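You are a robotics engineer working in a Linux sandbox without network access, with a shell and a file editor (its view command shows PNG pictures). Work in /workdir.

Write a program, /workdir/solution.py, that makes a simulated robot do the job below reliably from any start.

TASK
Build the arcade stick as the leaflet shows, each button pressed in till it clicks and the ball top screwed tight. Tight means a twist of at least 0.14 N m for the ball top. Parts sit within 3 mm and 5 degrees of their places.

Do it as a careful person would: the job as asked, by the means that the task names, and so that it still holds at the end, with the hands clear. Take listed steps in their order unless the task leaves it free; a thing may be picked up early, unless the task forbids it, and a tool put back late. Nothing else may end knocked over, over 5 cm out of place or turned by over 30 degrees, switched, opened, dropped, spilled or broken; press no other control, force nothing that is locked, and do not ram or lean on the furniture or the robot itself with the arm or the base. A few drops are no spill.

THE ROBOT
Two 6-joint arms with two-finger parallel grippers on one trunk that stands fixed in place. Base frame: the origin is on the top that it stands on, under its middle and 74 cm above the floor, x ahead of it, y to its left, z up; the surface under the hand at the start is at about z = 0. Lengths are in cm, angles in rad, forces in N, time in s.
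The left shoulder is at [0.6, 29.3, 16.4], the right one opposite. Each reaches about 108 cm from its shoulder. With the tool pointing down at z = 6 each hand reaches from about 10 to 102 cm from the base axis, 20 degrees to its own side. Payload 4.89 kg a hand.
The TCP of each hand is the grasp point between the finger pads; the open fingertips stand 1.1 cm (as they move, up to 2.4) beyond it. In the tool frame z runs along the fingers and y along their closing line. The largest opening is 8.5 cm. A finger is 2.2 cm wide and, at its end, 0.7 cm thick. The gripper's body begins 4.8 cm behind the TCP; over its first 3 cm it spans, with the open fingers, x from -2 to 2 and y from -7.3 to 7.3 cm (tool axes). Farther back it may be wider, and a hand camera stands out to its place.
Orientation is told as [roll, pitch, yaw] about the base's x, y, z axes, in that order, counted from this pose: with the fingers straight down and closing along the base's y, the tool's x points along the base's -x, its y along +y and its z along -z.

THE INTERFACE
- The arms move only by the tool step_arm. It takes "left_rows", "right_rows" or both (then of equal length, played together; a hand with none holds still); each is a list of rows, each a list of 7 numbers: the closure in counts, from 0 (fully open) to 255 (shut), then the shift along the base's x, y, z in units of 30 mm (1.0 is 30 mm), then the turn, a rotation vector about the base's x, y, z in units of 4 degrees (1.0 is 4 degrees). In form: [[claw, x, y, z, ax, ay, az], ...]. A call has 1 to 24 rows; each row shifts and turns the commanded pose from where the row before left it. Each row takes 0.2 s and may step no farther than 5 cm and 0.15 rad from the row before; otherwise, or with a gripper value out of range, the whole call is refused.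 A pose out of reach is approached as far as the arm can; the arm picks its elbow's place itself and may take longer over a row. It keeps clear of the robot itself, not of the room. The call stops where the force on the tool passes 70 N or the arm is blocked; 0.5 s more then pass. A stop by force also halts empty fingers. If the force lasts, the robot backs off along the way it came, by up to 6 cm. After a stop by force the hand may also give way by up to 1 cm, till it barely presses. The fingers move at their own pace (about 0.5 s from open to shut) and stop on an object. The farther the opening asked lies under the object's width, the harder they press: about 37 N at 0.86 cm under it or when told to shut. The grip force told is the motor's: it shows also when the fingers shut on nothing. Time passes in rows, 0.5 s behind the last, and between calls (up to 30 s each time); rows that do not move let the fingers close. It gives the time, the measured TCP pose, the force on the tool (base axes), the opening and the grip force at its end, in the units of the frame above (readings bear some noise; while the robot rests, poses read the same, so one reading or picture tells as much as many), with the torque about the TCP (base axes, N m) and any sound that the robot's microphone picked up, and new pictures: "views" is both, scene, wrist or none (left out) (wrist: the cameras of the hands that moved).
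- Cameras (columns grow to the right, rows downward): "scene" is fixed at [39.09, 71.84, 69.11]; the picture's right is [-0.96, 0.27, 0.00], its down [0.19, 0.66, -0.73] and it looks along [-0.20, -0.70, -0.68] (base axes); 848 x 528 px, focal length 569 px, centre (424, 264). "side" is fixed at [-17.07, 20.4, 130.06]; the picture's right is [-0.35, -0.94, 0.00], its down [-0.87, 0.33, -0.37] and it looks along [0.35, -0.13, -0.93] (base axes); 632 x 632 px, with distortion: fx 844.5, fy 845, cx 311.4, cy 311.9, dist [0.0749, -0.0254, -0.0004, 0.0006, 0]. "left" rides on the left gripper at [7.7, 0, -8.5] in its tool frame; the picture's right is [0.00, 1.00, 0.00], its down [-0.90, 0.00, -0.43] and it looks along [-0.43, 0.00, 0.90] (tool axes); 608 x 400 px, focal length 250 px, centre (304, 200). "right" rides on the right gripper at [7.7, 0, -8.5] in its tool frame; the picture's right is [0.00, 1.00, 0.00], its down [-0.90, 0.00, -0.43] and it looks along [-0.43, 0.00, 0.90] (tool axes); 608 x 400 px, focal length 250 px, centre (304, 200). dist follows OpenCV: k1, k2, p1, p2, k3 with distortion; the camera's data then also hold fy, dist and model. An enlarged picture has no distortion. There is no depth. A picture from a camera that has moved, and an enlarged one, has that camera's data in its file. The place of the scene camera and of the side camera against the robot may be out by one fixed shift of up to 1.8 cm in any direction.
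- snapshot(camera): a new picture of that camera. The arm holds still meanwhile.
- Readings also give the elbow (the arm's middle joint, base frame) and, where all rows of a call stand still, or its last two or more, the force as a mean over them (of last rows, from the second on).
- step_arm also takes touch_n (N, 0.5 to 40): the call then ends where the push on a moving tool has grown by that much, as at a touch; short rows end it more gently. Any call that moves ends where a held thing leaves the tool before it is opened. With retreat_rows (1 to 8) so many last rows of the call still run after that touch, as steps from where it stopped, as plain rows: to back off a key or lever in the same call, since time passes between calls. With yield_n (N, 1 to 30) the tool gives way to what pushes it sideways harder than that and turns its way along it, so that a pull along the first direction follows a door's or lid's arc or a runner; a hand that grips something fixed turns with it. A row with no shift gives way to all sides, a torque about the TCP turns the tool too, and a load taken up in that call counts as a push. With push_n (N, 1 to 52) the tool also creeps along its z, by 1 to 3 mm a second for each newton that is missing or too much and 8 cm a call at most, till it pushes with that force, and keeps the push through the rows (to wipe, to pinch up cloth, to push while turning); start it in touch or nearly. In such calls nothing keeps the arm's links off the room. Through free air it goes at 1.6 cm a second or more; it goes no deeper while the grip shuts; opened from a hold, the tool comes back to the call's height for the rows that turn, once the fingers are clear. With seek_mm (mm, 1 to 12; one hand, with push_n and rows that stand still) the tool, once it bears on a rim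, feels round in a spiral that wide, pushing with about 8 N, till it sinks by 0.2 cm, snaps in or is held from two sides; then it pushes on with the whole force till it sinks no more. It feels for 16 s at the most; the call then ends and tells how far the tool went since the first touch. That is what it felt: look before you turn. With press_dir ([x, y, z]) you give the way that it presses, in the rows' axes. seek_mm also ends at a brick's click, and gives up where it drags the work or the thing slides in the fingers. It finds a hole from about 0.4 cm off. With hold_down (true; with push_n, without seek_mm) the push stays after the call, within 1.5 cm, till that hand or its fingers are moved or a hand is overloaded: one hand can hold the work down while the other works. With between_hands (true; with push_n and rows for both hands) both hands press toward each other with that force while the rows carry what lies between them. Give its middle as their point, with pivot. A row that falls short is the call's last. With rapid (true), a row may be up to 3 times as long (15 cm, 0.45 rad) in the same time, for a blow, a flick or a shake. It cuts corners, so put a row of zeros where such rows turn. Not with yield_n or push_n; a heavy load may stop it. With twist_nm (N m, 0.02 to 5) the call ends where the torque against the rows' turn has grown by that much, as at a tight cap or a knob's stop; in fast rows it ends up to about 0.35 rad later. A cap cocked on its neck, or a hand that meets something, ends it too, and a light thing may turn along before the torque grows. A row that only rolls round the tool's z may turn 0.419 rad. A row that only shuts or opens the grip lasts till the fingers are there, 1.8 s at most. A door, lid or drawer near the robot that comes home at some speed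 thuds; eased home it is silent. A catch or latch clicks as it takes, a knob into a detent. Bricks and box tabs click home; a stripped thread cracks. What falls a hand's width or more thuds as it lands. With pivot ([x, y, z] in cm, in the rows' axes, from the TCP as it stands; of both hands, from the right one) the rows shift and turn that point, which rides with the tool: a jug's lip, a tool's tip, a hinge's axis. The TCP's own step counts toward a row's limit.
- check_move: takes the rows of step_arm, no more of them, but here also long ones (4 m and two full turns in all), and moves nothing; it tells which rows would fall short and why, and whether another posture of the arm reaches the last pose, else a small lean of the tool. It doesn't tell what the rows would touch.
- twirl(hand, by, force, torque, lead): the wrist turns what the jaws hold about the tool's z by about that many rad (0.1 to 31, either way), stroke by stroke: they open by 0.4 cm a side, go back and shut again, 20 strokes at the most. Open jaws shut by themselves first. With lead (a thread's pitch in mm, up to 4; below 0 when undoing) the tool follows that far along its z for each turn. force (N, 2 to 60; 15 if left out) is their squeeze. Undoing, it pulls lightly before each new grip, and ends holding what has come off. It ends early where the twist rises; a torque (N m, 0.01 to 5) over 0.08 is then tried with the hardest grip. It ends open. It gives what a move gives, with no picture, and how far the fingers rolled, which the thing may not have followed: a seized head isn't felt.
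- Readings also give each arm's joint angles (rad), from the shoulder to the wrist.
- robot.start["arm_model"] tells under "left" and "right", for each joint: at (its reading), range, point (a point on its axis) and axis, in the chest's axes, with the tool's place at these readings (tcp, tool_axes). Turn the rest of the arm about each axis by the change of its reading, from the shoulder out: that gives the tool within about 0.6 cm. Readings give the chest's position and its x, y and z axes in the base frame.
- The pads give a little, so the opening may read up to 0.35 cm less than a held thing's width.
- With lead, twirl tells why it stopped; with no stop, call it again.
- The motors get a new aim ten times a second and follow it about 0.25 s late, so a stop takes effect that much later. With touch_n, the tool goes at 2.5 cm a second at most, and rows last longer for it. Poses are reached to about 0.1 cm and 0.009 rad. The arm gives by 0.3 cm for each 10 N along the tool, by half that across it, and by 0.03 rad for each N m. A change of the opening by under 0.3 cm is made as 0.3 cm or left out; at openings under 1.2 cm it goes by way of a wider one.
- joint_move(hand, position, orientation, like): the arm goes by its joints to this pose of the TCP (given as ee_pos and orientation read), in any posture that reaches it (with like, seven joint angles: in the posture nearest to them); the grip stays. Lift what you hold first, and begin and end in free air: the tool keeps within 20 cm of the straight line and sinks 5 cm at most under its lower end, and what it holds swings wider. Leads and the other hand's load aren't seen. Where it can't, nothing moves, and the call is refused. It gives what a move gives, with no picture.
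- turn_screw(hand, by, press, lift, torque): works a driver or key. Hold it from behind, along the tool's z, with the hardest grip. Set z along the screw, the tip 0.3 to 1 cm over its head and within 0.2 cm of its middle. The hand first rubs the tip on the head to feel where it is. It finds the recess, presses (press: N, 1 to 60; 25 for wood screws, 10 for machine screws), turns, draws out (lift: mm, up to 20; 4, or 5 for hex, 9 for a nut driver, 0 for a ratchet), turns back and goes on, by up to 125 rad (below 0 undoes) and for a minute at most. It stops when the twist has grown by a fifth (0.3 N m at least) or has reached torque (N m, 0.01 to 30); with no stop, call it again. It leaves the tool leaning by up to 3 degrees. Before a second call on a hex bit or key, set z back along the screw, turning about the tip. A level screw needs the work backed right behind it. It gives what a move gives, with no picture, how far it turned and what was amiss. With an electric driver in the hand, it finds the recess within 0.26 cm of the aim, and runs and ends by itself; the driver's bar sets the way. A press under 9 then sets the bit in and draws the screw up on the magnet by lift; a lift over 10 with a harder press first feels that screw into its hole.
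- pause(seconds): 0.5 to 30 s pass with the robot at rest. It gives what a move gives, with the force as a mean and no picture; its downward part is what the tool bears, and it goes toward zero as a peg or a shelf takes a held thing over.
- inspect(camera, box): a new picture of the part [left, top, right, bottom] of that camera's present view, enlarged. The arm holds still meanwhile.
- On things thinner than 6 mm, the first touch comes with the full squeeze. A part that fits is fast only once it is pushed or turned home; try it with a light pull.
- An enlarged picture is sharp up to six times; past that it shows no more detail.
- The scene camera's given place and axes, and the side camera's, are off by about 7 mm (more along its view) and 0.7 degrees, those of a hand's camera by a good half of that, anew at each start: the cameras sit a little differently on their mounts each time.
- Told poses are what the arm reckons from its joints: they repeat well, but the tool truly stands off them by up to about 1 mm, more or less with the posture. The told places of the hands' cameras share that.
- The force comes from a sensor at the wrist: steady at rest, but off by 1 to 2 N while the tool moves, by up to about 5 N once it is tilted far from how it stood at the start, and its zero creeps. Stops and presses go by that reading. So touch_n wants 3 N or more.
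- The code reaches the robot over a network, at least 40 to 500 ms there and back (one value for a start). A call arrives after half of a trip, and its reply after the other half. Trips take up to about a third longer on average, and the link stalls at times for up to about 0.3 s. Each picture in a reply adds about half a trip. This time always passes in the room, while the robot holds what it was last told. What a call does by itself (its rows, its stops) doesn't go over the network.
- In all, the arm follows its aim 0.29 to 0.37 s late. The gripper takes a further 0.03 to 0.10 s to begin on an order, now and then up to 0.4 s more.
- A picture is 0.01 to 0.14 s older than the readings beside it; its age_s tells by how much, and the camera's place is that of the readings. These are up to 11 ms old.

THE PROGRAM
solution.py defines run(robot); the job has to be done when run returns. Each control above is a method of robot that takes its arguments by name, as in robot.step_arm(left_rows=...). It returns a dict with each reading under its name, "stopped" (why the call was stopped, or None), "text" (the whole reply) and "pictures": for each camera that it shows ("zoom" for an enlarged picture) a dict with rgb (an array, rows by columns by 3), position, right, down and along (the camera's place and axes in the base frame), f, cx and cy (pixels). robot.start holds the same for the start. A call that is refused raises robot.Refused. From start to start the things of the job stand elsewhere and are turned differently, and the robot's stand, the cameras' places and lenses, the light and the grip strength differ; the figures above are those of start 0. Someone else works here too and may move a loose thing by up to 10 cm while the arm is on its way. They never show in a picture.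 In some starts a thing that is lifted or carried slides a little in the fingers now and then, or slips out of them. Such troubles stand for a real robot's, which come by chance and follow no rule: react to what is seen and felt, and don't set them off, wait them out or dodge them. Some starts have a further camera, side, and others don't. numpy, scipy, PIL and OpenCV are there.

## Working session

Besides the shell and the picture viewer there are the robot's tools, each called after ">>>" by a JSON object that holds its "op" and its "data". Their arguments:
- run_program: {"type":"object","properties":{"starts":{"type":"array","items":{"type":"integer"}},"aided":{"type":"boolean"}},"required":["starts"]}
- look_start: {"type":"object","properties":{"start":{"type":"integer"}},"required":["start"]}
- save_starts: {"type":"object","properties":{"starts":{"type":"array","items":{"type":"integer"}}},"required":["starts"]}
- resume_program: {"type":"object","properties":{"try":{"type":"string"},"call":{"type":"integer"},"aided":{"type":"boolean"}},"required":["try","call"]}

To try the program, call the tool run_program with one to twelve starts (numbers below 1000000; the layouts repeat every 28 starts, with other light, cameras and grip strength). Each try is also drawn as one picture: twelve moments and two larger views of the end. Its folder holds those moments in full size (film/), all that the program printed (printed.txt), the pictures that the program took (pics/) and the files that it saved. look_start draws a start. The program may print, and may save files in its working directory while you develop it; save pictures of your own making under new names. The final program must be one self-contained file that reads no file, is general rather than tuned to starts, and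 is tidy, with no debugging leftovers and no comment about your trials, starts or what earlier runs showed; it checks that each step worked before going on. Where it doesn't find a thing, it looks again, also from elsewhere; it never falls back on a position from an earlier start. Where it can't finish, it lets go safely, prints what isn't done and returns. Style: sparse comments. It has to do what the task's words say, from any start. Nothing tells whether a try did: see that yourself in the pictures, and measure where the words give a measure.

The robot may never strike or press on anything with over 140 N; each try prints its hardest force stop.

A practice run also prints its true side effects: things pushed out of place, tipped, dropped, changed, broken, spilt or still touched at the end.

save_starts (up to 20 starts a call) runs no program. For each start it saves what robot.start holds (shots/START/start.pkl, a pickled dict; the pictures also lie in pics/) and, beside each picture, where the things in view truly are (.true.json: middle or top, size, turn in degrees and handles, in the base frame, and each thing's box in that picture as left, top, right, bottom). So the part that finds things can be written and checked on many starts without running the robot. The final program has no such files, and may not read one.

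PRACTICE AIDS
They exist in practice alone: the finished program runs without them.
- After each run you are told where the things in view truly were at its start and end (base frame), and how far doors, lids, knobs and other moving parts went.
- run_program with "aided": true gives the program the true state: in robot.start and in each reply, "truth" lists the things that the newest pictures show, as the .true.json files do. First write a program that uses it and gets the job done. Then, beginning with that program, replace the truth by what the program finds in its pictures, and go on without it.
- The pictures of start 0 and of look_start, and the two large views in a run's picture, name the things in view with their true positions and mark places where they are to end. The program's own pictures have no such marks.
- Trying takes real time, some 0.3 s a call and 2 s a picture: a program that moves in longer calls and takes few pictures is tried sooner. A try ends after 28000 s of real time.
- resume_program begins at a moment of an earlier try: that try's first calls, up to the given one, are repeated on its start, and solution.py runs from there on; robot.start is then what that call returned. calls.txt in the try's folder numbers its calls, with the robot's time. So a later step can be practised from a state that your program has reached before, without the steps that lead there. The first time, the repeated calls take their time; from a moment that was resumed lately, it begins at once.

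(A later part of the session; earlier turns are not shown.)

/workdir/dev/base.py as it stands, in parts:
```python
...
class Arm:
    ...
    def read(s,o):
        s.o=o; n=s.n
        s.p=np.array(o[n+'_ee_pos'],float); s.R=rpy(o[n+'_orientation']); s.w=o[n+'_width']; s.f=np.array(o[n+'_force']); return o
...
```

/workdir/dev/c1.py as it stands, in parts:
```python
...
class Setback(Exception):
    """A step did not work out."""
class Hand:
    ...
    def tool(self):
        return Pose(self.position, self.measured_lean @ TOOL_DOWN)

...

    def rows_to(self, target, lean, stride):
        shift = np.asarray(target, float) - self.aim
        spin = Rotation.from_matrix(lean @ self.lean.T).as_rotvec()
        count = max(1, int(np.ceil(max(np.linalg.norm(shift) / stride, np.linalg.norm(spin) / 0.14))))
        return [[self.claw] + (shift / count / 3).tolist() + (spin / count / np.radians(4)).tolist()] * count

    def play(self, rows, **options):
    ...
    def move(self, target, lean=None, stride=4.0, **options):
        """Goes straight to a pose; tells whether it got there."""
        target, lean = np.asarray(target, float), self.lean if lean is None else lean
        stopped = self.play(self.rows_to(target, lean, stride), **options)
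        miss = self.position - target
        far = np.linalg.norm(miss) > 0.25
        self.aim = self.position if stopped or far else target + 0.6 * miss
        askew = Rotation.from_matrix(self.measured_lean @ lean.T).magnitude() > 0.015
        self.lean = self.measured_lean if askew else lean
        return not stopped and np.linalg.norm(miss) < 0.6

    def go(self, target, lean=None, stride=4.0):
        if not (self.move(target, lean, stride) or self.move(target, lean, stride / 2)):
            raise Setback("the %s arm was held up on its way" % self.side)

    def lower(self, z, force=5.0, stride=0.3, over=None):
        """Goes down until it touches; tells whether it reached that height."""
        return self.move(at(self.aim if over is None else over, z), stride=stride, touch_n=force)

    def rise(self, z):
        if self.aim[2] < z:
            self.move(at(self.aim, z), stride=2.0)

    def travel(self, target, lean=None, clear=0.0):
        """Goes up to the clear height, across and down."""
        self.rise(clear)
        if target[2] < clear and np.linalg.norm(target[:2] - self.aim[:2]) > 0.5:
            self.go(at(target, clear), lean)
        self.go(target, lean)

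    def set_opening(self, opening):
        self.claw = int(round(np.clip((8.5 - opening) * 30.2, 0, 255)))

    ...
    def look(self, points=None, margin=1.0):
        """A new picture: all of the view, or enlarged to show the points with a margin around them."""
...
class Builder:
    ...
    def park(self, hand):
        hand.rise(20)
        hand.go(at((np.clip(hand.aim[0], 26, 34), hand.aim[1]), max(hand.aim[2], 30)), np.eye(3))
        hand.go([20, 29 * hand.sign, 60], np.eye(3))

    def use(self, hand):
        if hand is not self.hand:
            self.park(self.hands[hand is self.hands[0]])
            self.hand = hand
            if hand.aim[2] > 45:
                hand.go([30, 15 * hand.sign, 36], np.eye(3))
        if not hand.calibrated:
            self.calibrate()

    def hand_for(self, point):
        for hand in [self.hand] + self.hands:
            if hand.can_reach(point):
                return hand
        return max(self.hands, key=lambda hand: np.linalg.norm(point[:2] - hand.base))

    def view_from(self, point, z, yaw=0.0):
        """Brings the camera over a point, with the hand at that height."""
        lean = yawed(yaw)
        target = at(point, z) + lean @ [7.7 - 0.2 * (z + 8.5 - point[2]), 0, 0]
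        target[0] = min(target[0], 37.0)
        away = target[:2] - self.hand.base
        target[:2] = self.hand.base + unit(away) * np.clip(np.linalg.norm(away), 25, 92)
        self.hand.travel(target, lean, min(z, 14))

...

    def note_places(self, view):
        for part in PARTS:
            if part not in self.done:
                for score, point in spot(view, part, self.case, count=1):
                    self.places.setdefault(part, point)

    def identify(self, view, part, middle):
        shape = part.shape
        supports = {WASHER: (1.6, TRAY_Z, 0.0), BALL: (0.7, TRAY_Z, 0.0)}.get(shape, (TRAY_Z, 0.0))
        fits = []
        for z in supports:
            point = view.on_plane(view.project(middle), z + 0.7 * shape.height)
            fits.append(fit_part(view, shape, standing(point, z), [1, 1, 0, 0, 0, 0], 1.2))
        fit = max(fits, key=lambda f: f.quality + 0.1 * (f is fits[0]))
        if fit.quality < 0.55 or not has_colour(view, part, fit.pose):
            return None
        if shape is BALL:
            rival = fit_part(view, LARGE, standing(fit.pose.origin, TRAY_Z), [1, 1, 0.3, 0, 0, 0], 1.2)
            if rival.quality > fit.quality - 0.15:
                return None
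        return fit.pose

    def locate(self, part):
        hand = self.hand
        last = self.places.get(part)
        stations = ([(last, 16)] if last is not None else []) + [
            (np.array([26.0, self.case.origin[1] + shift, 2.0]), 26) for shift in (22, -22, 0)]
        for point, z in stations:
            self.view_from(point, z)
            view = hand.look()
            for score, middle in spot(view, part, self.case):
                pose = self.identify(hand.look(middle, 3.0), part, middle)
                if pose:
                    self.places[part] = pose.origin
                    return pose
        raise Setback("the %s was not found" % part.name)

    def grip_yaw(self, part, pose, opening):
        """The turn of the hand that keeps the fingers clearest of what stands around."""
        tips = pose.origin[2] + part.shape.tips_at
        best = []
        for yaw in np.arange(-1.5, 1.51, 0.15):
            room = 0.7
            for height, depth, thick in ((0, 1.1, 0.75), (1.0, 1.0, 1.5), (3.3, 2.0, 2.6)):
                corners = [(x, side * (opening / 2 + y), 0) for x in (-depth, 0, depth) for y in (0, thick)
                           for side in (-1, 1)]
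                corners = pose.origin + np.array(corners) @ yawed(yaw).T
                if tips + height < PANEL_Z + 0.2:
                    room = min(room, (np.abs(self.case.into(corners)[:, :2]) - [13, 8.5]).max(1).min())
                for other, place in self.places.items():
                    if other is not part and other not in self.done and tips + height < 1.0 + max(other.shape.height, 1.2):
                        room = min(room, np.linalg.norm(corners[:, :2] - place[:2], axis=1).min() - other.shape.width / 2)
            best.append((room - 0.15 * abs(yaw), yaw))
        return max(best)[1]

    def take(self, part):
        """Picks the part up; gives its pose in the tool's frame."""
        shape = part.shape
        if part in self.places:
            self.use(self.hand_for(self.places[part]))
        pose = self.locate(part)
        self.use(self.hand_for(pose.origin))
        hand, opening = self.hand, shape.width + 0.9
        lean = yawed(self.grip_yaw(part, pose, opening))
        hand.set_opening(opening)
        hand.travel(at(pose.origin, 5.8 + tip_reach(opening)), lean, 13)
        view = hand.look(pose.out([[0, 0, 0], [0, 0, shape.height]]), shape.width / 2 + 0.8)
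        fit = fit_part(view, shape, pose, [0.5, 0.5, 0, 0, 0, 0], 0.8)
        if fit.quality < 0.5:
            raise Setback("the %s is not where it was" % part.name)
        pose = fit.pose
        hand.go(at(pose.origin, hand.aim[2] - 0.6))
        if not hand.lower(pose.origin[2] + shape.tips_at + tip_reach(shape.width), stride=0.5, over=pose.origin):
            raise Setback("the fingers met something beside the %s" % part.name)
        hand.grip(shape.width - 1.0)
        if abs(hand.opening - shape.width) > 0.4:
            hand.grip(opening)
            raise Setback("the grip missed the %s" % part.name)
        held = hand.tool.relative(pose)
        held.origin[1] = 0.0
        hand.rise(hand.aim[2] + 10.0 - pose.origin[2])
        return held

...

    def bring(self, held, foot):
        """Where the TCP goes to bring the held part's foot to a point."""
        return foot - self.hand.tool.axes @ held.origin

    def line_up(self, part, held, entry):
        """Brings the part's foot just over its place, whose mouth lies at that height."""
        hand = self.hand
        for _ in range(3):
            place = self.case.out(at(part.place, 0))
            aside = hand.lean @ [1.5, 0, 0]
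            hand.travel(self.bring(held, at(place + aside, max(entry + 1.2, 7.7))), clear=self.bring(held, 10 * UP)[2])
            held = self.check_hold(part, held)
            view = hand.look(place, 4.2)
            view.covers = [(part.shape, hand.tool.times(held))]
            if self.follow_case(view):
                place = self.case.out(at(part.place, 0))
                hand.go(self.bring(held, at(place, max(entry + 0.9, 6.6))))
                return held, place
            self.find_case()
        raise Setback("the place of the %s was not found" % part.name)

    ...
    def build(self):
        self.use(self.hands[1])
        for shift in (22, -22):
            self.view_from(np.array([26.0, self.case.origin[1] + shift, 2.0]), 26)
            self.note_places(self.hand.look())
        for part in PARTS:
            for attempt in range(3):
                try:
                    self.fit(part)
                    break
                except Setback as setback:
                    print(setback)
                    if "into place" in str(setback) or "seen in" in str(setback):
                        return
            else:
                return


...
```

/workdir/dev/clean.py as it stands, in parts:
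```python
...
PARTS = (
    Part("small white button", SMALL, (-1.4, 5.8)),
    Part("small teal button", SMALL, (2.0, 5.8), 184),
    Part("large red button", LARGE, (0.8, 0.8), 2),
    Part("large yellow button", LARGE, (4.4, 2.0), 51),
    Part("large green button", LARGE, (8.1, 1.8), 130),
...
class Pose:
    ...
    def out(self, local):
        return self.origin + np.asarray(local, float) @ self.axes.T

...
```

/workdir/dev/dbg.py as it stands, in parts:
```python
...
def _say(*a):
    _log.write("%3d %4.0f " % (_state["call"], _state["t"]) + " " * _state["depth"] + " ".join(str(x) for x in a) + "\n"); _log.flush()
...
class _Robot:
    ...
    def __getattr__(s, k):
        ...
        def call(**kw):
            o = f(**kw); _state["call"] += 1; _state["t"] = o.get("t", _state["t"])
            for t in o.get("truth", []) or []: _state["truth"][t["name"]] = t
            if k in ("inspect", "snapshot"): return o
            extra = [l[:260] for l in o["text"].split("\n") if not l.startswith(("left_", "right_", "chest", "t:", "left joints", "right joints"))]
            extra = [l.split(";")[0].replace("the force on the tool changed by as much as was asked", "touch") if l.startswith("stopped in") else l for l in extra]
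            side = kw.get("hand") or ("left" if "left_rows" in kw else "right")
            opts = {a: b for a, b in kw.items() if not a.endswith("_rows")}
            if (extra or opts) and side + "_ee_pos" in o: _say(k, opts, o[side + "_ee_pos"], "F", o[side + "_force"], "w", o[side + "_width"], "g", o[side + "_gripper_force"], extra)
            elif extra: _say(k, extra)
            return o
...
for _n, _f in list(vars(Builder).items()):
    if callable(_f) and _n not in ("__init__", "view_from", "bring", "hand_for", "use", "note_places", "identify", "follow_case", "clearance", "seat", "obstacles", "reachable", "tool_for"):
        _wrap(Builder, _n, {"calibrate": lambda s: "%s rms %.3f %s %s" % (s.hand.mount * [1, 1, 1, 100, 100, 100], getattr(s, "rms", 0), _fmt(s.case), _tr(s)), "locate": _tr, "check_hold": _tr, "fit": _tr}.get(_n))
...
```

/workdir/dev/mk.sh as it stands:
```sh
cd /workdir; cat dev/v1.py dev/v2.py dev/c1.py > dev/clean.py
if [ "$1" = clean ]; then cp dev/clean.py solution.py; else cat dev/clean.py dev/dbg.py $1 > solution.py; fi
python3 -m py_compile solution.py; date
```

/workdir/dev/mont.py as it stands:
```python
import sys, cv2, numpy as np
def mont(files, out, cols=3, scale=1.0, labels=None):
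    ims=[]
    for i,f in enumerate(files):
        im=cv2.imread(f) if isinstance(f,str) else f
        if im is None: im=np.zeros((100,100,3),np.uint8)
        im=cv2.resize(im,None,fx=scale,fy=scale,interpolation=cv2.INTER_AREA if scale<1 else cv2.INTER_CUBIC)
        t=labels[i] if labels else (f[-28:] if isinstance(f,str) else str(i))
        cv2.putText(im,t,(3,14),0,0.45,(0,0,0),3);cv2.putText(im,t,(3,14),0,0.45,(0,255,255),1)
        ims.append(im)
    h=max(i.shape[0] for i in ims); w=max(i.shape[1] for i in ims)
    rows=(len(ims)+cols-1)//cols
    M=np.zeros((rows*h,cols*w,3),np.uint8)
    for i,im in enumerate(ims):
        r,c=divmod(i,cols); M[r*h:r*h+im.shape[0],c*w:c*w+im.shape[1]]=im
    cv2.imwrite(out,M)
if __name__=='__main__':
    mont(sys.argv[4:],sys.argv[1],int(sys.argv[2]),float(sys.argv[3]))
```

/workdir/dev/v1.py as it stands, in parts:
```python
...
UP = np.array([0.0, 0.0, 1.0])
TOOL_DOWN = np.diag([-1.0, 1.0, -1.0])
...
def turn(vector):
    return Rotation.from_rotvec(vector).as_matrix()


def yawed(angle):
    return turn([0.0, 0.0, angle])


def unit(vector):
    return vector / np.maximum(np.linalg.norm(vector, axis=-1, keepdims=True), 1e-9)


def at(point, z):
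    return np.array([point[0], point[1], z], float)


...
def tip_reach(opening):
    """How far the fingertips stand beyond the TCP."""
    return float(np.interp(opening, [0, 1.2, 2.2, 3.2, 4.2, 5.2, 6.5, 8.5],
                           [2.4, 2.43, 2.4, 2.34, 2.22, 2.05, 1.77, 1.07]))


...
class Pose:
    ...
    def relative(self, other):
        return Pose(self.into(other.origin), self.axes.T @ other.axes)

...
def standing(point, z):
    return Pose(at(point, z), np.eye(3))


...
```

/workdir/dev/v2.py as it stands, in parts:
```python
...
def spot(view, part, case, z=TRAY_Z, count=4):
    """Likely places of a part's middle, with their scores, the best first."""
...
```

>>> {"op": "run_program", "data": {"starts": [0]}}

```text
start 0: the program ran to its end; ended at 151 s after 302 calls; force stops 0; side effects: none; picture: runs/010_start0/film.png
truly, at the start (base frame, cm): arcade stick case middle [26.9, 6.9, 4.3], turned -91.0 degrees; shaft sleeve middle [28.7, 40.6, 1.6], turned -168.0 degrees; dust washer middle [25.0, 32.8, 1.7], turned -90.0 degrees; large red button middle [31.4, -19.0, 1.9], turned -88.0 degrees; large yellow button middle [31.5, -24.6, 1.9], turned -88.0 degrees; large green button middle [25.4, -13.5, 1.9], turned -88.0 degrees; large blue button middle [25.7, -24.7, 1.9], turned -88.0 degrees; large orange button middle [25.6, -19.1, 1.9], turned -88.0 degrees; large purple button middle [31.2, -13.4, 1.9], turned -88.0 degrees; small white button middle [31.0, 30.0, 1.9], turned -90.0 degrees; small teal button middle [23.3, 37.9, 1.9], turned -88.0 degrees; ball top middle [25.0, 27.6, 2.3], turned -90.0 degrees; game board middle [58.0, 23.0, 58.6], turned -90.0 degrees; arcade stick leaflet middle [52.7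, 15.5, 13.3], turned -86.0 degrees; heat sink middle [58.0, 25.0, 58.5], turned -90.0 degrees; button tray middle [28.8, -19.0, 1.5], turned -88.0 degrees
truly, at the end (base frame, cm): arcade stick case middle [26.9, 6.9, 4.3], turned -91.0 degrees; shaft sleeve middle [28.7, 40.6, 1.6], turned -168.0 degrees; dust washer middle [25.0, 32.8, 1.7], turned -90.0 degrees; large red button middle [31.4, -19.0, 1.9], turned -88.0 degrees; large yellow button middle [31.5, -24.6, 1.9], turned -88.0 degrees; large green button middle [25.4, -13.5, 1.9], turned -88.0 degrees; large blue button middle [25.7, -24.7, 1.9], turned -88.0 degrees; large orange button middle [25.6, -19.1, 1.9], turned -88.0 degrees; large purple button middle [31.2, -13.4, 1.9], turned -88.0 degrees; small white button middle [31.0, 30.0, 1.9], turned -90.0 degrees; small teal button middle [23.3, 37.9, 1.9], turned -88.0 degrees; ball top middle [25.0, 27.6, 2.3], turned -90.0 degrees; lever tray middle [28.0, 33.0, 1.5], turned -90.0 degrees; arcade stick leaflet middle [52.7, 15.5, 13.3], turned -86.0 degrees; yellow cloth middle [29.0, 58.6, 1.6], its own corners [[26.5, 65.5, 0.1], [21.4, 57.2, 0.1], [34.4, 46.7, 0.1], [38.4, 64.5, 0.1]], 34% lying open
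(14, 26, 62) True [14.03 26.06 62.08] [0.255, -0.494, 0.0, 1.089, 0.595, 1.571, -0.346] [-13.71, 46.38, 53.79]
18 xxxxoxoo xxxxxxxx xxxxxxxx 
20 xooxoooo xxoxxxoo xxxxxxxx 
22 xooooooo xooxoooo xxxxxxxx 
(8, 24, 62) True [ 8.03 24.   61.93] [0.628, -0.492, 0.0, 1.096, 0.604, 1.573, 0.031] [-10.61, 53.2, 53.89]
18 xoxooooo xxxxxxxx xxxxxxxx 
20 xooooooo xxoxxxoo xxxxxxxx 
22 xooooooo xooxoooo xxxxxxxx 
(3, 24, 62) True [ 2.98 24.02 62.04] [0.913, -0.487, 0.0, 1.091, 0.606, 1.571, 0.314] [-6.71, 57.32, 54.0]
18 xoxooooo xxxxxxxx xxxxxxxx 
20 xooooooo xxoxxxoo xxxxxxxx 
22 xooooooo xooxoooo xxxxxxxx 
(8, 25, 76) False [ 7.29 24.82 73.86] [0.6, -0.014, 0.0, 0.051, 0.035, 1.569, 0.002] [5.1, 41.81, 58.9]
18 xoxooooo xxxxxxxx xxxxxxxx 
20 xooooooo xxoxxxoo xxxxxxxx 
22 xooooooo xooxoooo xxxxxxxx
```

```bash
cd /workdir && python3 dev/mont.py view/m.png 2 0.8 shots/{7,15}/pics/000_scene.png && cat shots/7/pics/000_scene.json shots/15/pics/000_scene.json | tr -d ' \n' | cut -c1-900
```

```text
{"position":[-10.9,-25.68,84.64],"right":[0.7273,-0.6863,0.0],"down":[-0.5573,-0.5906,-0.5837],"along":[0.4006,0.4245,-0.812],"f":696.2,"cx":424.0,"cy":264.0,"age_s":0.096}{"position":[-8.41,-1.69,82.31],"right":[-0.2158,-0.9764,0.0],"down":[-0.8566,0.1893,-0.48],"along":[0.4687,-0.1036,-0.8773],"f":385.2,"cx":424.0,"cy":264.0,"age_s":0.035}
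```

View /workdir/view/m.png

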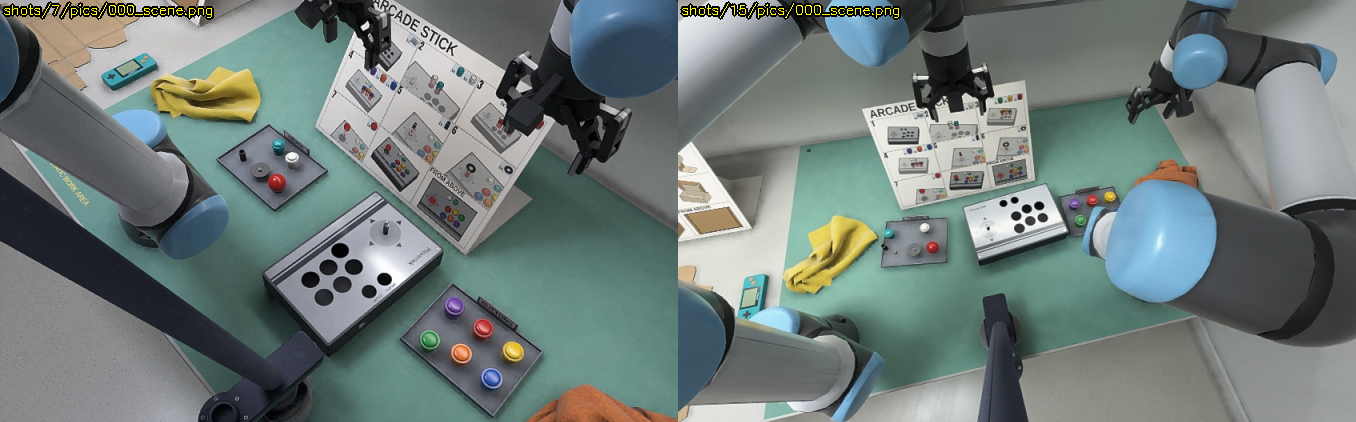

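```bash
cd /workdir && python3 - <<'E'
import json,numpy as np,pickle
j=json.load(open('shots/15/pics/000_scene.json'))
def P(u,v,z):
    r=np.array(j['along'])+np.array(j['right'])*(u-424)/j['f']+np.array(j['down'])*(v-264)/j['f']
    p=np.array(j['position']); return (p+r*(z-p[2])/r[2]).round(1)
print('table corner',P(644,397,0),'floor/wall',P(672,500,-74),P(645,410,-74),'back wall/table',P(500,128,0),'far right',P(615,125,0),'console',P(93,372,1))
for s in range(28):
    st=pickle.load(open(f'shots/{s}/start.pkl','rb'))
    print(s,np.round(st['left_ee_pos']),np.round(st['right_ee_pos']),np.round(st['right_elbow']),np.round(st['left_elbow']),st['left_orientation'],st['right_orientation'],st['arm_model']['right']['point'][0])
E
```

```text
table corner [ -4.5 -48.7   0. ] floor/wall [-34.4 -83.9 -74. ] [ -5.4 -89.1 -74. ] back wall/table [ 76.3 -43.9   0. ] far right [ 70.  -78.4   0. ] console [24.9 61.7  1. ]
0 [36. 15. 36.] [ 37. -12.  35.] [ -2. -45.  58.] [-4. 46. 57.] [0.0, 0.0, 0.0] [0.0, 0.0, 0.0] [6.0, -42.0, 0.0]
1 [36. 14. 35.] [ 33. -20.  35.] [-10. -46.  56.] [-4. 46. 58.] [0.0, -0.002, -0.002] [0.002, -0.002, 0.0] [6.0, -42.0, 0.0]
2 [35. 17. 35.] [ 36. -14.  34.] [ -4. -46.  58.] [-6. 46. 57.] [0.0, -0.001, 0.0] [0.004, 0.0, 0.0] [6.0, -42.0, 0.0]
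3 [36. 14. 27.] [ 35. -17.  36.] [ -7. -46.  57.] [-3. 45. 58.] [-0.002, 0.0, 0.002] [0.002, 0.0, 0.0] [6.0, -42.0, 0.0]
4 [35. 16. 33.] [ 37. -12.  27.] [ -1. -45.  58.] [-6. 46. 57.] [0.0, -0.002, 0.0] [0.002, 0.0, 0.002] [6.0, -42.0, 0.0]
5 [37. 11. 27.] [ 36. -14.  36.] [ -4. -46.  58.] [-1. 44. 58.] [0.0, 0.0, 0.0] [0.003, 0.0, -0.001] [6.0, -42.0, 0.0]
6 [34. 18. 31.] [ 36. -14.  32.] [ -4. -46.  57.] [-9. 46. 56.] [-0.002, 0.0, 0.003] [0.002, 0.002, -0.002] [6.0, -42.0, 0.0]
7 [39. 27. 29.] [38. -9. 36.] [  1. -44.  59.] [-9. 42. 56.] [-0.002, -0.002, 0.0] [0.0, -0.002, -0.002] [6.0, -42.0, 0.0]
8 [35. 16. 27.] [ 36. -14.  34.] [ -4. -45.  58.] [-5. 46. 57.] [0.0, -0.002, -0.002] [0.004, 0.0, 0.0] [6.0, -42.0, 0.0]
9 [38.  6. 28.] [ 33. -21.  36.] [-11. -46.  55.] [ 4. 43. 59.] [0.0, 0.0, 0.0] [0.002, -0.001, 0.0] [6.0, -42.0, 0.0]
10 [38. -6. 37.] [ 37. -42.  32.] [-13. -32.  53.] [11. 37. 58.] [-0.002, 0.0, 0.0] [0.002, -0.006, -0.002] [6.0, -42.0, 0.0]
11 [36. 13. 26.] [ 35. -17.  33.] [ -7. -46.  57.] [-2. 45. 58.] [0.002, 0.0, -0.003] [0.002, 0.001, 0.0] [6.0, -42.0, 0.0]
12 [36. 14. 35.] [ 36. -15.  32.] [ -4. -46.  58.] [-3. 45. 58.] [0.0, 0.0, 0.002] [0.002, 0.0, 0.0] [6.0, -42.0, 0.0]
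13 [38.  6. 35.] [ 36. -31.  27.] [-14. -40.  54.] [ 4. 43. 59.] [0.0, 0.0, 0.002] [0.0, -0.002, 0.0] [6.0, -42.0, 0.0]
14 [34. 19. 32.] [ 35. -18.  30.] [ -7. -46.  56.] [-9. 46. 56.] [0.0, -0.002, 0.0] [0.002, 0.0, 0.0] [6.0, -42.0, 0.0]
15 [39. -0. 37.] [ 39. -46.  26.] [-10. -32.  55.] [ 8. 40. 59.] [0.0, 0.004, 0.0] [0.0, 0.0, 0.002] [6.0, -42.0, 0.0]
16 [38.  7. 32.] [ 34. -19.  36.] [ -8. -46.  56.] [ 3. 43. 59.] [0.0, 0.0, 0.0] [0.0, 0.002, 0.0] [6.0, -42.0, 0.0]
17 [37. 12. 27.] [ 35. -16.  36.] [ -6. -46.  57.] [-1. 45. 58.] [0.0, 0.0, 0.0] [0.002, 0.0, 0.0] [6.0, -42.0, 0.0]
18 [36. 15. 33.] [ 37. -12.  35.] [ -2. -45.  58.] [-4. 46. 58.] [0.0, 0.0, 0.0] [-0.002, 0.0, 0.002] [6.0, -42.0, 0.0]
19 [35. 16. 32.] [ 34. -19.  37.] [ -9. -46.  56.] [-6. 46. 57.] [0.0, -0.002, 0.0] [0.0, -0.002, 0.0] [6.0, -42.0, 0.0]
20 [37. 12. 28.] [ 35. -16.  32.] [ -6. -46.  57.] [-1. 45. 58.] [0.0, -0.002, -0.002] [0.002, 0.0, 0.0] [6.0, -42.0, 0.0]
21 [39.  2. 37.] [ 35. -32.  35.] [-15. -38.  53.] [ 6. 41. 59.] [0.0, -0.002, 0.002] [-0.002, 0.0, 0.002] [6.0, -42.0, 0.0]
22 [36. 14. 29.] [ 35. -17.  33.] [ -7. -46.  57.] [-3. 45. 58.] [0.0, -0.004, -0.003] [0.002, 0.0, 0.0] [6.0, -42.0, 0.0]
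23 [35. 16. 34.] [ 36. -14.  36.] [ -3. -45.  58.] [-6. 46. 57.] [0.0, -0.002, 0.0] [0.004, 0.0, -0.002] [6.0, -42.0, 0.0]
24 [39. -4. 37.] [ 37. -42.  34.] [-12. -33.  54.] [10. 37. 58.] [0.0, 0.0, 0.0] [0.0, 0.0, 0.002] [6.0, -42.0, 0.0]
25 [36. 15. 32.] [ 36. -14.  35.] [ -4. -46.  58.] [-5. 46. 57.] [0.0, 0.0, 0.0] [0.004, 0.002, 0.0] [6.0, -42.0, 0.0]
26 [39.  1. 37.] [ 39. -40.  32.] [-11. -34.  54.] [ 7. 40. 59.] [0.0, 0.0, 0.0] [0.0, 0.0, -0.002] [6.0, -42.0, 0.0]
27 [39. -0. 37.] [ 37. -30.  30.] [-13. -40.  54.] [ 8. 40. 59.] [0.0, 0.0, 0.002] [0.0, 0.0, 0.002] [6.0, -42.0, 0.0]
```

```bash
cd /workdir && python3 - <<'E'
s=open('dev/c1.py').read()
def rep(a,b):
    global s
    assert a in s, a
    s=s.replace(a,b)
rep('''    def rows_to(self, target, lean, stride):
        shift = np.asarray(target, float) - self.aim
        spin = Rotation.from_matrix(lean @ self.lean.T).as_rotvec()
        count = max(1, int(np.ceil(max(np.linalg.norm(shift) / stride, np.linalg.norm(spin) / 0.14))))
        return [[self.claw] + (shift / count / 3).tolist() + (spin / count / np.radians(4)).tolist()] * count
''','''    def rows(self, start, end, stride, swing=0.14):
        """Rows between two poses, by a turn that keeps the wrist within its range."""
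        angles = np.array([Rotation.from_matrix(pose.axes).as_euler("xyz") for pose in (start, end)])
        shift = end.origin - start.origin
        count = int(max(np.linalg.norm(shift) / stride, np.abs(angles[1] - angles[0]).sum() / swing)) + 1
        leans = Rotation.from_euler("xyz", np.linspace(*angles, count + 1))
        spins = (leans[1:] * leans[:-1].inv()).as_rotvec() / np.radians(4)
        return [[self.claw] + (shift / count / 3).tolist() + spin.tolist() for spin in spins]

    def reaches(self, targets, lean):
        """Whether the arm can go to these points in turn."""
        poses = [Pose(self.aim, self.lean)] + [Pose(np.asarray(target, float), lean) for target in targets]
        rows = [row for leg in zip(poses, poses[1:]) for row in self.rows(*leg, 100, 1.5)]
        return "fall short" not in self.robot.check_move(**{self.side + "_rows": rows})["text"]
''')
rep("self.rows_to(target, lean, stride)","self.rows(Pose(self.aim, self.lean), Pose(target, lean), stride)")
rep('''        hand.go([20, 29 * hand.sign, 60], np.eye(3))''','''        hand.go([24, 25 * hand.sign, 55])
        hand.go([11, 25 * hand.sign, 62])''')
rep('''                hand.go([30, 15 * hand.sign, 36], np.eye(3))''','''                hand.go([24, 22 * hand.sign, 55])
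                hand.go([30, 15 * hand.sign, 36])''')
rep('''    def grip_yaw(self, part, pose, opening):
        """The turn of the hand that keeps the fingers clearest of what stands around."""''','''    def grip_leans(self, part, pose, opening):
        """Leans of the hand to grip with, those that keep the fingers clearest of what stands around first."""''')
rep("for yaw in np.arange(-1.5, 1.51, 0.15):","for yaw in np.arange(-1.6, 2.7, 0.2) * -self.hand.sign:")
rep('''            best.append((room - 0.15 * abs(yaw), yaw))
        return max(best)[1]''','''            best += [(room - 0.15 * abs(yaw) - 2 * pitch, yaw, pitch) for pitch in (0.0, 0.2, 0.35)]
        return [leaning(yaw, pitch) for _, yaw, pitch in sorted(best, reverse=True)]''')
rep('''        lean = yawed(self.grip_yaw(part, pose, opening))
        hand.set_opening(opening)
        hand.travel(at(pose.origin, 5.8 + tip_reach(opening)), lean, 13)
''','''        hand.set_opening(opening)
        for lean in self.grip_leans(part, pose, opening):
            offset = (shape.tips_at + 0.5) * UP + (tip_reach(shape.width) - 0.5) * lean[:, 2]
            if hand.reaches([at(pose.origin + offset, 13), pose.origin + offset], lean):
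                break
        else:
            raise Setback("the %s is out of reach" % part.name)
        hand.travel(at(pose.origin + offset, 5.8 + tip_reach(opening)), lean, 13)
''')
rep('''        hand.go(at(pose.origin, hand.aim[2] - 0.6))
        if not hand.lower(pose.origin[2] + shape.tips_at + tip_reach(shape.width), stride=0.5, over=pose.origin):''','''        target = pose.origin + offset
        hand.go(at(target, hand.aim[2] - 0.6))
        if not hand.lower(target[2], stride=0.5, over=target):''')
rep('''    def bring(self, held, foot):
        """Where the TCP goes to bring the held part's foot to a point."""
        return foot - self.hand.tool.axes @ held.origin
''','''    def bring(self, held, foot, lean=None):
        """Where the TCP goes to bring the held part's foot to a point."""
        return foot - (self.hand.tool.axes if lean is None else lean @ TOOL_DOWN) @ held.origin

    def upright_lean(self, held, foot):
        """A lean of the hand that stands the held part upright at that point."""
        pitch = np.arctan2(-held.axes[0, 2], -held.axes[2, 2])
        for yaw in np.array([0.0, 0.7, -0.7, 1.4, -1.4, 2.1, 2.7]) * -self.hand.sign:
            lean = leaning(yaw, -pitch if abs(pitch) > 0.02 else 0.0)
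            if self.hand.reaches([self.bring(held, point, lean) for point in (at(foot, 10), foot)], lean):
                return lean
        raise Setback("the place is out of reach")
''')
rep('''            aside = hand.lean @ [1.5, 0, 0]
            hand.travel(self.bring(held, at(place + aside, max(entry + 1.2, 7.7))), clear=self.bring(held, 10 * UP)[2])
''','''            lean = self.upright_lean(held, at(place, 4.4))
            aside = at(place + lean @ [1.5, 0, 0], max(entry + 1.2, 7.7))
            hand.travel(self.bring(held, aside, lean), lean, self.bring(held, 10 * UP)[2])
''')
open('dev/c1.py','w').write(s)
s=open('dev/v1.py').read()
rep('''def unit(vector):''','''def leaning(yaw, pitch):
    """A turn of the hand from pointing down; the pitch is about its closing line and lifts the camera."""
    return yawed(yaw) @ turn([0.0, pitch, 0.0])


def unit(vector):''')
open('dev/v1.py','w').write(s)
s=open('dev/dbg.py').read()
rep('''if k in ("inspect", "snapshot"): return o''','''if k in ("inspect", "snapshot"): return o
            if k == "check_move":
                if "fall short" in o["text"]: _say("check", o["text"][30:110])
                return o''')
rep('"tool_for")','"tool_for", "grip_leans", "upright_lean")')
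open('dev/dbg.py','w').write(s)
E
python3 - <<'E'
exec(open('/workdir/dev/v1.py').read())
L=leaning(0.3,0.35); tool=Pose(np.zeros(3),L@TOOL_DOWN); held=tool.relative(standing([0,0],-3))
print(np.arctan2(-held.axes[0, 2], -held.axes[2, 2]), L[:,2], Rotation.from_matrix(L).as_euler('xyz'))
E
```

```text
-0.35 [0.32758279 0.10133323 0.93937271] [0.   0.35 0.3 ]
```

```bash
cd /workdir && sh dev/mk.sh
```

```text
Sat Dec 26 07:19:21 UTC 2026
```

>>> {"op": "run_program", "data": {"starts": [0], "aided": true}}

```text
start 0: the program ran to its end; ended at 171 s after 112 calls; force stops 0; side effects: none; picture: runs/011_start0/film.png
truly, at the start (base frame, cm): arcade stick case middle [26.9, 6.9, 4.3], turned -91.0 degrees; shaft sleeve middle [28.7, 40.6, 1.6], turned -168.0 degrees; dust washer middle [25.0, 32.8, 1.7], turned -90.0 degrees; large red button middle [31.4, -19.0, 1.9], turned -88.0 degrees; large yellow button middle [31.5, -24.6, 1.9], turned -88.0 degrees; large green button middle [25.4, -13.5, 1.9], turned -88.0 degrees; large blue button middle [25.7, -24.7, 1.9], turned -88.0 degrees; large orange button middle [25.6, -19.1, 1.9], turned -88.0 degrees; large purple button middle [31.2, -13.4, 1.9], turned -88.0 degrees; small white button middle [31.0, 30.0, 1.9], turned -90.0 degrees; small teal button middle [23.3, 37.9, 1.9], turned -88.0 degrees; ball top middle [25.0, 27.6, 2.3], turned -90.0 degrees; game board middle [58.0, 23.0, 58.6], turned -90.0 degrees; arcade stick leaflet middle [52.7, 15.5, 13.3], turned -86.0 degrees; heat sink middle [58.0, 25.0, 58.5], turned -90.0 degrees; button tray middle [28.8, -19.0, 1.5], turned -88.0 degrees
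truly, at the end (base frame, cm): arcade stick case middle [26.9, 6.9, 4.3], turned -91.0 degrees; shaft sleeve middle [28.7, 40.6, 1.6], turned -168.0 degrees; dust washer middle [25.0, 32.8, 1.7], turned -90.0 degrees; large red button middle [27.7, 6.0, 4.6], turned -88.0 degrees; large yellow button middle [31.5, -24.6, 1.9], turned -88.0 degrees; large green button middle [25.4, -13.5, 1.9], turned -88.0 degrees; large blue button middle [25.7, -24.7, 1.9], turned -88.0 degrees; large orange button middle [25.6, -19.1, 1.9], turned -88.0 degrees; large purple button middle [31.2, -13.4, 1.9], turned -88.0 degrees; small white button middle [32.8, 8.2, 4.6], turned -90.0 degrees; small teal button middle [32.7, 4.8, 4.6], turned -99.0 degrees; ball top middle [25.0, 27.6, 2.3], turned -90.0 degrees; lever tray middle [28.0, 33.0, 1.5], turned -90.0 degrees; yellow cloth middle [29.0, 58.6, 1.6], its own corners [[26.5, 65.5, 0.1], [21.4, 57.2, 0.1], [34.4, 46.7, 0.1], [38.4, 64.5, 0.1]], 34% lying open; arcade stick leaflet middle [52.7, 15.5, 13.3], turned -86.0 degrees
the right arm was held up on its way
the right arm was held up on its way
the right arm was held up on its way
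```

```bash
cd /workdir && tail -n +40 runs/011_start0/log.txt | cut -c1-230 | head -75
```

```text
 48   80     fit v14 P([23.4  37.91  0.  ] ax[0.0, 0.0, 1.0] yaw-0.0) q0.91 n266 d [0.26 0.06 0.  ]
 48   80    < locate P([23.33 37.91  0.4 ] ax[-0.0, 0.0, 1.0] yaw0.0) TRUE [23.3, 37.9, 1.9] tilt 0 z[0.4, 3.5] yaw -88.0
 49   80    check ow 2 (row 2: the arm would meet the other arm; short by 1.7 cm and 0.0 rad; no c
 53   84    fit v15 P([23.36 37.88  0.4 ] ax[-0.0, -0.0, 1.0] yaw-0.0) q0.86 n275 d [ 0.03 -0.03 -0.  ]
 55   88    step_arm {'touch_n': 5.0} [23.34, 37.9, 4.69] F [0.2, -0.5, 0.4] w 3.59 g 0.1 []
 57   92   < take P([-0.02  0.    4.26] ax[0.0, -0.0, -1.0] yaw-168.6) 
 57   92   > slide_on small teal button
 57   92    > line_up small teal button
 61   98     > check_hold small teal button
 62   98      fit v16 P([34.24  4.79  7.66] ax[-0.006, 0.002, 1.0] yaw-11.4) q0.80 n279 d [ 0.03  0.02 -0.03]
 62   98     < check_hold P([-0.05  0.02  4.29] ax[0.004, -0.0, -1.0] yaw-168.6) TRUE [34.2, 4.8, 9.2] tilt 0 z[7.7, 10.8] yaw -99.0
 63   98     fit v17 P([26.93  6.88  5.2 ] ax[0.0, -0.0, 1.0] yaw-91.0) q0.88 n178 d [0.   0.04 0.01]
 64  100    < line_up (P([-0.05  0.02  4.29] ax[0.004, -0.0, -1.0] yaw-168.6), [32.69  4.77  5.2 ]) 
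 66  104    step_arm {'touch_n': 8.0} [32.66, 4.75, 8.79] F [0.6, -0.6, 0.4] w 2.69 g 31.0 []
 66  104   < slide_on P([-0.05  0.02  4.29] ax[0.004, -0.0, -1.0] yaw-168.6) 
 67  106   > press small teal button
 70  112    step_arm {'touch_n': 20} [32.66, 4.76, 8.49] F [0.2, 0.4, 1.6] w 0.0 g 27.1 ['heard: snap', 'stopped in row 17 (right hand): touch']
 72  115  < fit None TRUE [32.7, 4.8, 4.6] tilt 0 z[3.0, 6.1] yaw -99.0
 72  115  > fit large red button
 72  115   > take large red button
 72  115    > locate large red button
 75  117     fit v19 P([24.94 27.65  0.4 ] ax[-0.0, 0.0, 1.0] yaw0.0) q0.17 n323 d [0.29 0.2  0.  ]
 75  117     fit v19 P([24.96 27.63  0.  ] ax[-0.0, -0.0, 1.0] yaw-0.0) q0.14 n325 d [0.23 0.18 0.  ]
 76  117     fit v20 P([47.98  3.72  0.4 ] ax[-0.0, 0.0, 1.0] yaw-0.0) q0.17 n201 d [0.46 0.51 0.  ]
 76  117     fit v20 P([48.41  3.22 -0.  ] ax[-0.0, -0.0, 1.0] yaw-0.0) q0.22 n206 d [ 0.39  0.46 -0.  ]
 79  121     fit v22 P([25.01 27.71  0.4 ] ax[0.0, -0.0, 1.0] yaw0.0) q0.17 n347 d [0.4  0.09 0.  ]
 79  121     fit v22 P([25.04 27.69  0.  ] ax[0.0, -0.0, 1.0] yaw-0.0) q0.14 n347 d [0.37 0.08 0.  ]
 80  121     fit v23 P([46.52  2.93  0.4 ] ax[-0.0, 0.0, 1.0] yaw0.0) q0.12 n333 d [-1.46 -0.69 -0.  ]
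 80  121     fit v23 P([46.87  2.62 -0.  ] ax[-0.0, -0.0, 1.0] yaw-0.0) q0.14 n333 d [-1.47 -0.68 -0.  ]
 83  127     fit v25 P([ 31.37 -18.98   0.4 ] ax[-0.0, 0.0, 1.0] yaw0.0) q0.85 n339 d [-0.22  0.02 -0.  ]
 83  127     fit v25 P([ 31.5  -19.03   0.  ] ax[-0.0, 0.0, 1.0] yaw0.0) q0.92 n339 d [-0.24  0.02  0.  ]
 83  127    < locate P([ 31.37 -18.98   0.4 ] ax[-0.0, 0.0, 1.0] yaw0.0) TRUE [31.4, -19.0, 1.9] tilt 0 z[0.4, 3.5] yaw -88.0
 87  132    fit v26 P([ 31.4  -18.98   0.4 ] ax[-0.0, -0.0, 1.0] yaw0.0) q0.78 n336 d [ 0.03 -0.    0.  ]
 89  136    step_arm {'touch_n': 5.0} [31.43, -18.97, 4.59] F [0.2, -0.4, 0.8] w 4.21 g 0.2 []
 91  139   < take P([0.03 0.   4.2 ] ax[-0.001, -0.002, -1.0] yaw-179.9) 
 91  139   > slide_on large red button
 91  139    > line_up large red button
 95  145     > check_hold large red button
 96  145      fit v27 P([29.26  6.09  7.69] ax[0.001, -0.006, 1.0] yaw-0.0) q0.84 n336 d [ 0.04  0.02 -0.01]
 96  145     < check_hold P([-0.01  0.02  4.21] ax[0.002, -0.002, -1.0] yaw-179.9) TRUE [29.2, 6.1, 9.3] tilt 0 z[7.7, 10.8] yaw -88.0
 97  145     fit v28 P([26.94  6.85  5.21] ax[0.0, -0.0, 1.0] yaw-91.1) q0.98 n271 d [ 0.01 -0.03  0.  ]
 98  147    < line_up (P([-0.01  0.02  4.21] ax[0.002, -0.002, -1.0] yaw-179.9), [27.72  6.04  5.21]) 
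100  151    step_arm {'touch_n': 8.0} [27.8, 6.04, 8.61] F [0.7, -0.3, 0.6] w 3.24 g 36.4 []
100  151   < slide_on P([-0.01  0.02  4.21] ax[0.002, -0.002, -1.0] yaw-179.9) 
101  152   > press large red button
104  159    step_arm {'touch_n': 20} [27.76, 6.03, 8.5] F [0.4, 0.1, 1.8] w 0.0 g 27.0 ['heard: snap', 'stopped in row 17 (right hand): touch']
106  162  < fit None TRUE [27.7, 6.0, 4.6] tilt 0 z[3.0, 6.1] yaw -88.0
106  162  > fit large yellow button
106  162   > take large yellow button
106  162    > locate large yellow button
107  165     step_arm {} [35.07, 42.46, 15.81] F [0.6, -0.4, 0.3] w 0.0 g 28.8 ['right hand out of reach, approached as far as the arm can: row 10 (row 10: joint 3 at its end (1 is at the shoulder); short by 2.7 cm and 0.0 rad)']
108  166     step_arm {} [35.11, 42.56, 15.84] F [0.1, -0.5, 0.2] w 0.0 g 28.9 ['right hand out of reach, approached as far as the arm can: row 1 (row 1: joint 3 at its end (1 is at the shoulder); short by 1.2 cm and 0.0 rad)']
108  166     SETBACK the right arm was held up on its way
108  166    SETBACK the right arm was held up on its way
108  166   SETBACK the right arm was held up on its way
108  166  > fit large yellow button
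108  166   > take large yellow button
108  166    > locate large yellow button
109  167     step_arm {} [35.13, 42.66, 15.82] F [0.3, -0.6, 0.5] w 0.0 g 29.6 ['right hand out of reach, approached as far as the arm can: row 1 (row 1: joint 3 at its end (1 is at the shoulder); short by 2.5 cm and 0.0 rad)']
110  169     step_arm {} [35.16, 42.69, 15.82] F [0.4, -0.7, 0.6] w 0.0 g 29.0 ['right hand out of reach, approached as far as the arm can: row 1 (row 1: joint 3 at its end (1 is at the shoulder); short by 1.2 cm and 0.0 rad)']
110  169     SETBACK the right arm was held up on its way
110  169    SETBACK the right arm was held up on its way
110  169   SETBACK the right arm was held up on its way
110  169  > fit large yellow button
110  169   > take large yellow button
110  169    > locate large yellow button
111  170     step_arm {} [35.09, 42.79, 15.8] F [0.1, -0.6, 0.3] w 0.0 g 29.3 ['right hand out of reach, approached as far as the arm can: row 1 (row 1: joint 3 at its end (1 is at the shoulder); short by 2.4 cm and 0.0 rad)']
112  171     step_arm {} [35.09, 42.89, 15.69] F [0.2, -0.3, 0.4] w 0.0 g 28.7 ['right hand out of reach, approached as far as the arm can: row 1 (row 1: joint 3 at its end (1 is at the shoulder); short by 1.1 cm and 0.017 rad)']
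112  171     SETBACK the right arm was held up on its way
112  171    SETBACK the right arm was held up on its way
112  171   SETBACK the right arm was held up on its way
```

```bash
cd /workdir && python3 - <<'E'
s=open('dev/c1.py').read()
def rep(a,b):
    global s
    assert a in s, a
    s=s.replace(a,b)
rep('''np.clip(np.linalg.norm(away), 25, 92)
        self.hand.travel(target, lean, min(z, 14))''','''np.clip(np.linalg.norm(away), 25, 82)
        self.hand.rise(min(z, 14))
        self.hand.move(target, lean)''')
rep("< 95","< 88")
a=s.index("    def note_places"); b=s.index("    def identify")
s=s[:a]+'''    def scan(self, parts):
        """Looks for the parts from where the hand is, and notes those that a closer picture bears out."""
        view, zooms, found = self.hand.look(), [], []
        for part in parts:
            for score, middle in spot(view, part, self.case):
                zoom = next((z for centre, z in zooms if np.linalg.norm(middle - centre) < 4 * (len(parts) > 1)), None)
                if zoom is None:
                    zoom = self.hand.look(middle, 7.0 if len(parts) > 1 else 3.0)
                    zooms.append((middle, zoom))
                pose = self.identify(zoom, part, middle)
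                if pose:
                    self.places[part] = pose
                    found.append(part)
                    break
        return found

    def stations(self):
        return [np.array([26.0, self.case.origin[1] + shift, 2.0]) for shift in (-22, 24, 0)]

'''+s[b:]
a=s.index("    def locate"); b=s.index("    def grip_leans")
s=s[:a]+'''    def locate(self, part):
        last = self.places.pop(part, None)
        for point, z in ([(last.origin, 16)] if last else []) + [(point, 26) for point in self.stations()]:
            self.view_from(point, z)
            if self.scan([part]):
                return self.places[part]
        raise Setback("the %s was not found" % part.name)

'''+s[b:]
rep("corners[:, :2] - place[:2]","corners[:, :2] - place.origin[:2]")
rep("self.hand_for(self.places[part])","self.hand_for(self.places[part].origin)")
rep('''        for shift in (22, -22):
            self.view_from(np.array([26.0, self.case.origin[1] + shift, 2.0]), 26)
            self.note_places(self.hand.look())
''','''        for point in self.stations()[:2]:
            self.view_from(point, 22)
            self.scan([part for part in PARTS if part not in self.places])
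''')
open('dev/c1.py','w').write(s)
s=open('dev/dbg.py').read()
rep('"grip_leans"','"grip_leans", "stations"')
open('dev/dbg.py','w').write(s)
E
sh dev/mk.sh
```

```text
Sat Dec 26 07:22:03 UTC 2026
```

>>> {"op": "run_program", "data": {"starts": [0], "aided": true}}

```text
start 0: the program ran to its end; ended at 633 s after 322 calls; force stops 0; side effects: none; picture: runs/012_start0/film.png
truly, at the start (base frame, cm): arcade stick case middle [26.9, 6.9, 4.3], turned -91.0 degrees; shaft sleeve middle [28.7, 40.6, 1.6], turned -168.0 degrees; dust washer middle [25.0, 32.8, 1.7], turned -90.0 degrees; large red button middle [31.4, -19.0, 1.9], turned -88.0 degrees; large yellow button middle [31.5, -24.6, 1.9], turned -88.0 degrees; large green button middle [25.4, -13.5, 1.9], turned -88.0 degrees; large blue button middle [25.7, -24.7, 1.9], turned -88.0 degrees; large orange button middle [25.6, -19.1, 1.9], turned -88.0 degrees; large purple button middle [31.2, -13.4, 1.9], turned -88.0 degrees; small white button middle [31.0, 30.0, 1.9], turned -90.0 degrees; small teal button middle [23.3, 37.9, 1.9], turned -88.0 degrees; ball top middle [25.0, 27.6, 2.3], turned -90.0 degrees; game board middle [58.0, 23.0, 58.6], turned -90.0 degrees; arcade stick leaflet middle [52.7, 15.5, 13.3], turned -86.0 degrees; heat sink middle [58.0, 25.0, 58.5], turned -90.0 degrees; button tray middle [28.8, -19.0, 1.5], turned -88.0 degrees
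truly, at the end (base frame, cm): arcade stick case middle [26.8, 6.9, 4.3], turned -90.0 degrees; shaft sleeve middle [26.2, 14.7, 6.4], turned -166.0 degrees; dust washer middle [26.2, 14.8, 5.3], turned -135.0 degrees; large red button middle [27.6, 6.1, 4.6], turned -50.0 degrees; large yellow button middle [28.8, 2.5, 4.6], turned -89.0 degrees; large green button middle [28.6, -1.2, 4.6], turned -54.0 degrees; large blue button middle [23.7, 6.5, 4.6], turned -53.0 degrees; large orange button middle [24.9, 2.9, 4.6], turned -88.0 degrees; large purple button middle [24.7, -0.8, 4.6], turned -88.0 degrees; small white button middle [32.6, 8.2, 4.6], turned -90.0 degrees; small teal button middle [32.6, 4.8, 4.6], turned -96.0 degrees; ball top middle [26.3, 14.7, 9.3], turned -25.0 degrees; lever tray middle [28.0, 33.0, 1.5], turned -90.0 degrees; arcade stick leaflet middle [52.7, 15.5, 13.3], turned -86.0 degrees; button tray middle [28.8, -19.0, 1.5], turned -88.0 degrees
```

```bash
cd /workdir && grep -n -E "SETBACK|check |> fit|twirl|touch'|calibrate" runs/012_start0/log.txt | cut -c1-330 | tail -60
```

```text
3:  3    5  > calibrate
14: 14   22  < calibrate None [ 0.24 -0.03  0.23  0.7  -0.11 -0.07] rms 0.016 P([26.93  6.83  5.2 ] ax[0.0, -0.0, 1.0] yaw-90.9) TRUE [26.9, 6.9, 4.3] tilt 0 z[0.0, 8.6] yaw -91.0
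77: 40   44  > fit small white button
98: 64   84    step_arm {'touch_n': 20} [32.76, 8.21, 8.48] F [0.7, -0.3, 1.8] w 0.0 g 27.0 ['heard: snap', 'stopped in row 17 (right hand): touch']
100: 66   87  > fit small teal button
108: 71   91    check ow 2 (row 2: the arm would meet the other arm; short by 1.8 cm and 0.0 rad; no c
122: 92  124    step_arm {'touch_n': 20} [32.65, 4.78, 8.49] F [0.3, -0.3, 2.2] w 0.0 g 27.4 ['heard: snap', 'stopped in row 16 (right hand): touch']
124: 94  127  > fit large red button
145:119  163    step_arm {'touch_n': 20} [27.62, 6.11, 8.5] F [0.9, 0.1, 1.9] w 0.0 g 27.0 ['heard: snap', 'stopped in row 17 (right hand): touch']
147:121  166  > fit large yellow button
168:145  201    step_arm {'touch_n': 20} [28.9, 2.47, 8.5] F [0.5, 0.3, 1.4] w 0.0 g 26.5 ['heard: snap', 'stopped in row 17 (right hand): touch']
170:147  204  > fit large green button
191:171  238    step_arm {'touch_n': 20} [28.57, -1.28, 8.49] F [0.4, -0.6, 1.6] w 0.0 g 27.1 ['heard: snap', 'stopped in row 15 (right hand): touch']
193:173  240  > fit large blue button
214:197  276    step_arm {'touch_n': 20} [23.74, 6.51, 8.51] F [0.6, -0.1, 2.0] w 0.0 g 26.9 ['heard: snap', 'stopped in row 17 (right hand): touch']
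216:199  278  > fit large orange button
237:224  314    step_arm {'touch_n': 20} [24.95, 2.89, 8.51] F [0.9, 0.0, 2.0] w 0.0 g 26.8 ['heard: snap', 'stopped in row 16 (right hand): touch']
239:226  317  > fit large purple button
260:250  350    step_arm {'touch_n': 20} [24.72, -0.78, 8.49] F [1.0, 0.2, 1.7] w 0.0 g 27.1 ['heard: snap', 'stopped in row 16 (right hand): touch']
262:252  353  > fit shaft sleeve
284:276  389  > fit dust washer
306:299  423  > fit ball top
326:318  448    step_arm {'touch_n': 5} [26.49, 14.64, 11.38] F [-0.5, 0.9, -0.5] w 3.35 g 31.5 ['stopped in row 13 (right hand): touch']
327:319  511    twirl {'hand': 'right', 'by': 31, 'force': 15, 'torque': 0.2, 'lead': 1.0} [26.43, 14.63, 11.06] F [0.6, 0.2, -0.2] w 5.03 g 0.1 ['fingers rolled: 17.279', 'strokes: 7']
328:320  575    twirl {'hand': 'right', 'by': 31, 'force': 15, 'torque': 0.2, 'lead': 1.0} [26.4, 14.61, 10.89] F [0.4, 0.2, -0.1] w 4.91 g 0.1 ['fingers rolled: 15.708', 'strokes: 6']
329:321  631    twirl {'hand': 'right', 'by': 31, 'force': 15, 'torque': 0.2, 'lead': 1.0} [26.28, 14.67, 10.76] F [0.5, 0.1, -0.2] w 5.03 g 0.0 ['fingers rolled: 9.826', 'strokes: 6', 'stopped: the twist at the wrist rose to the torque asked for']
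```

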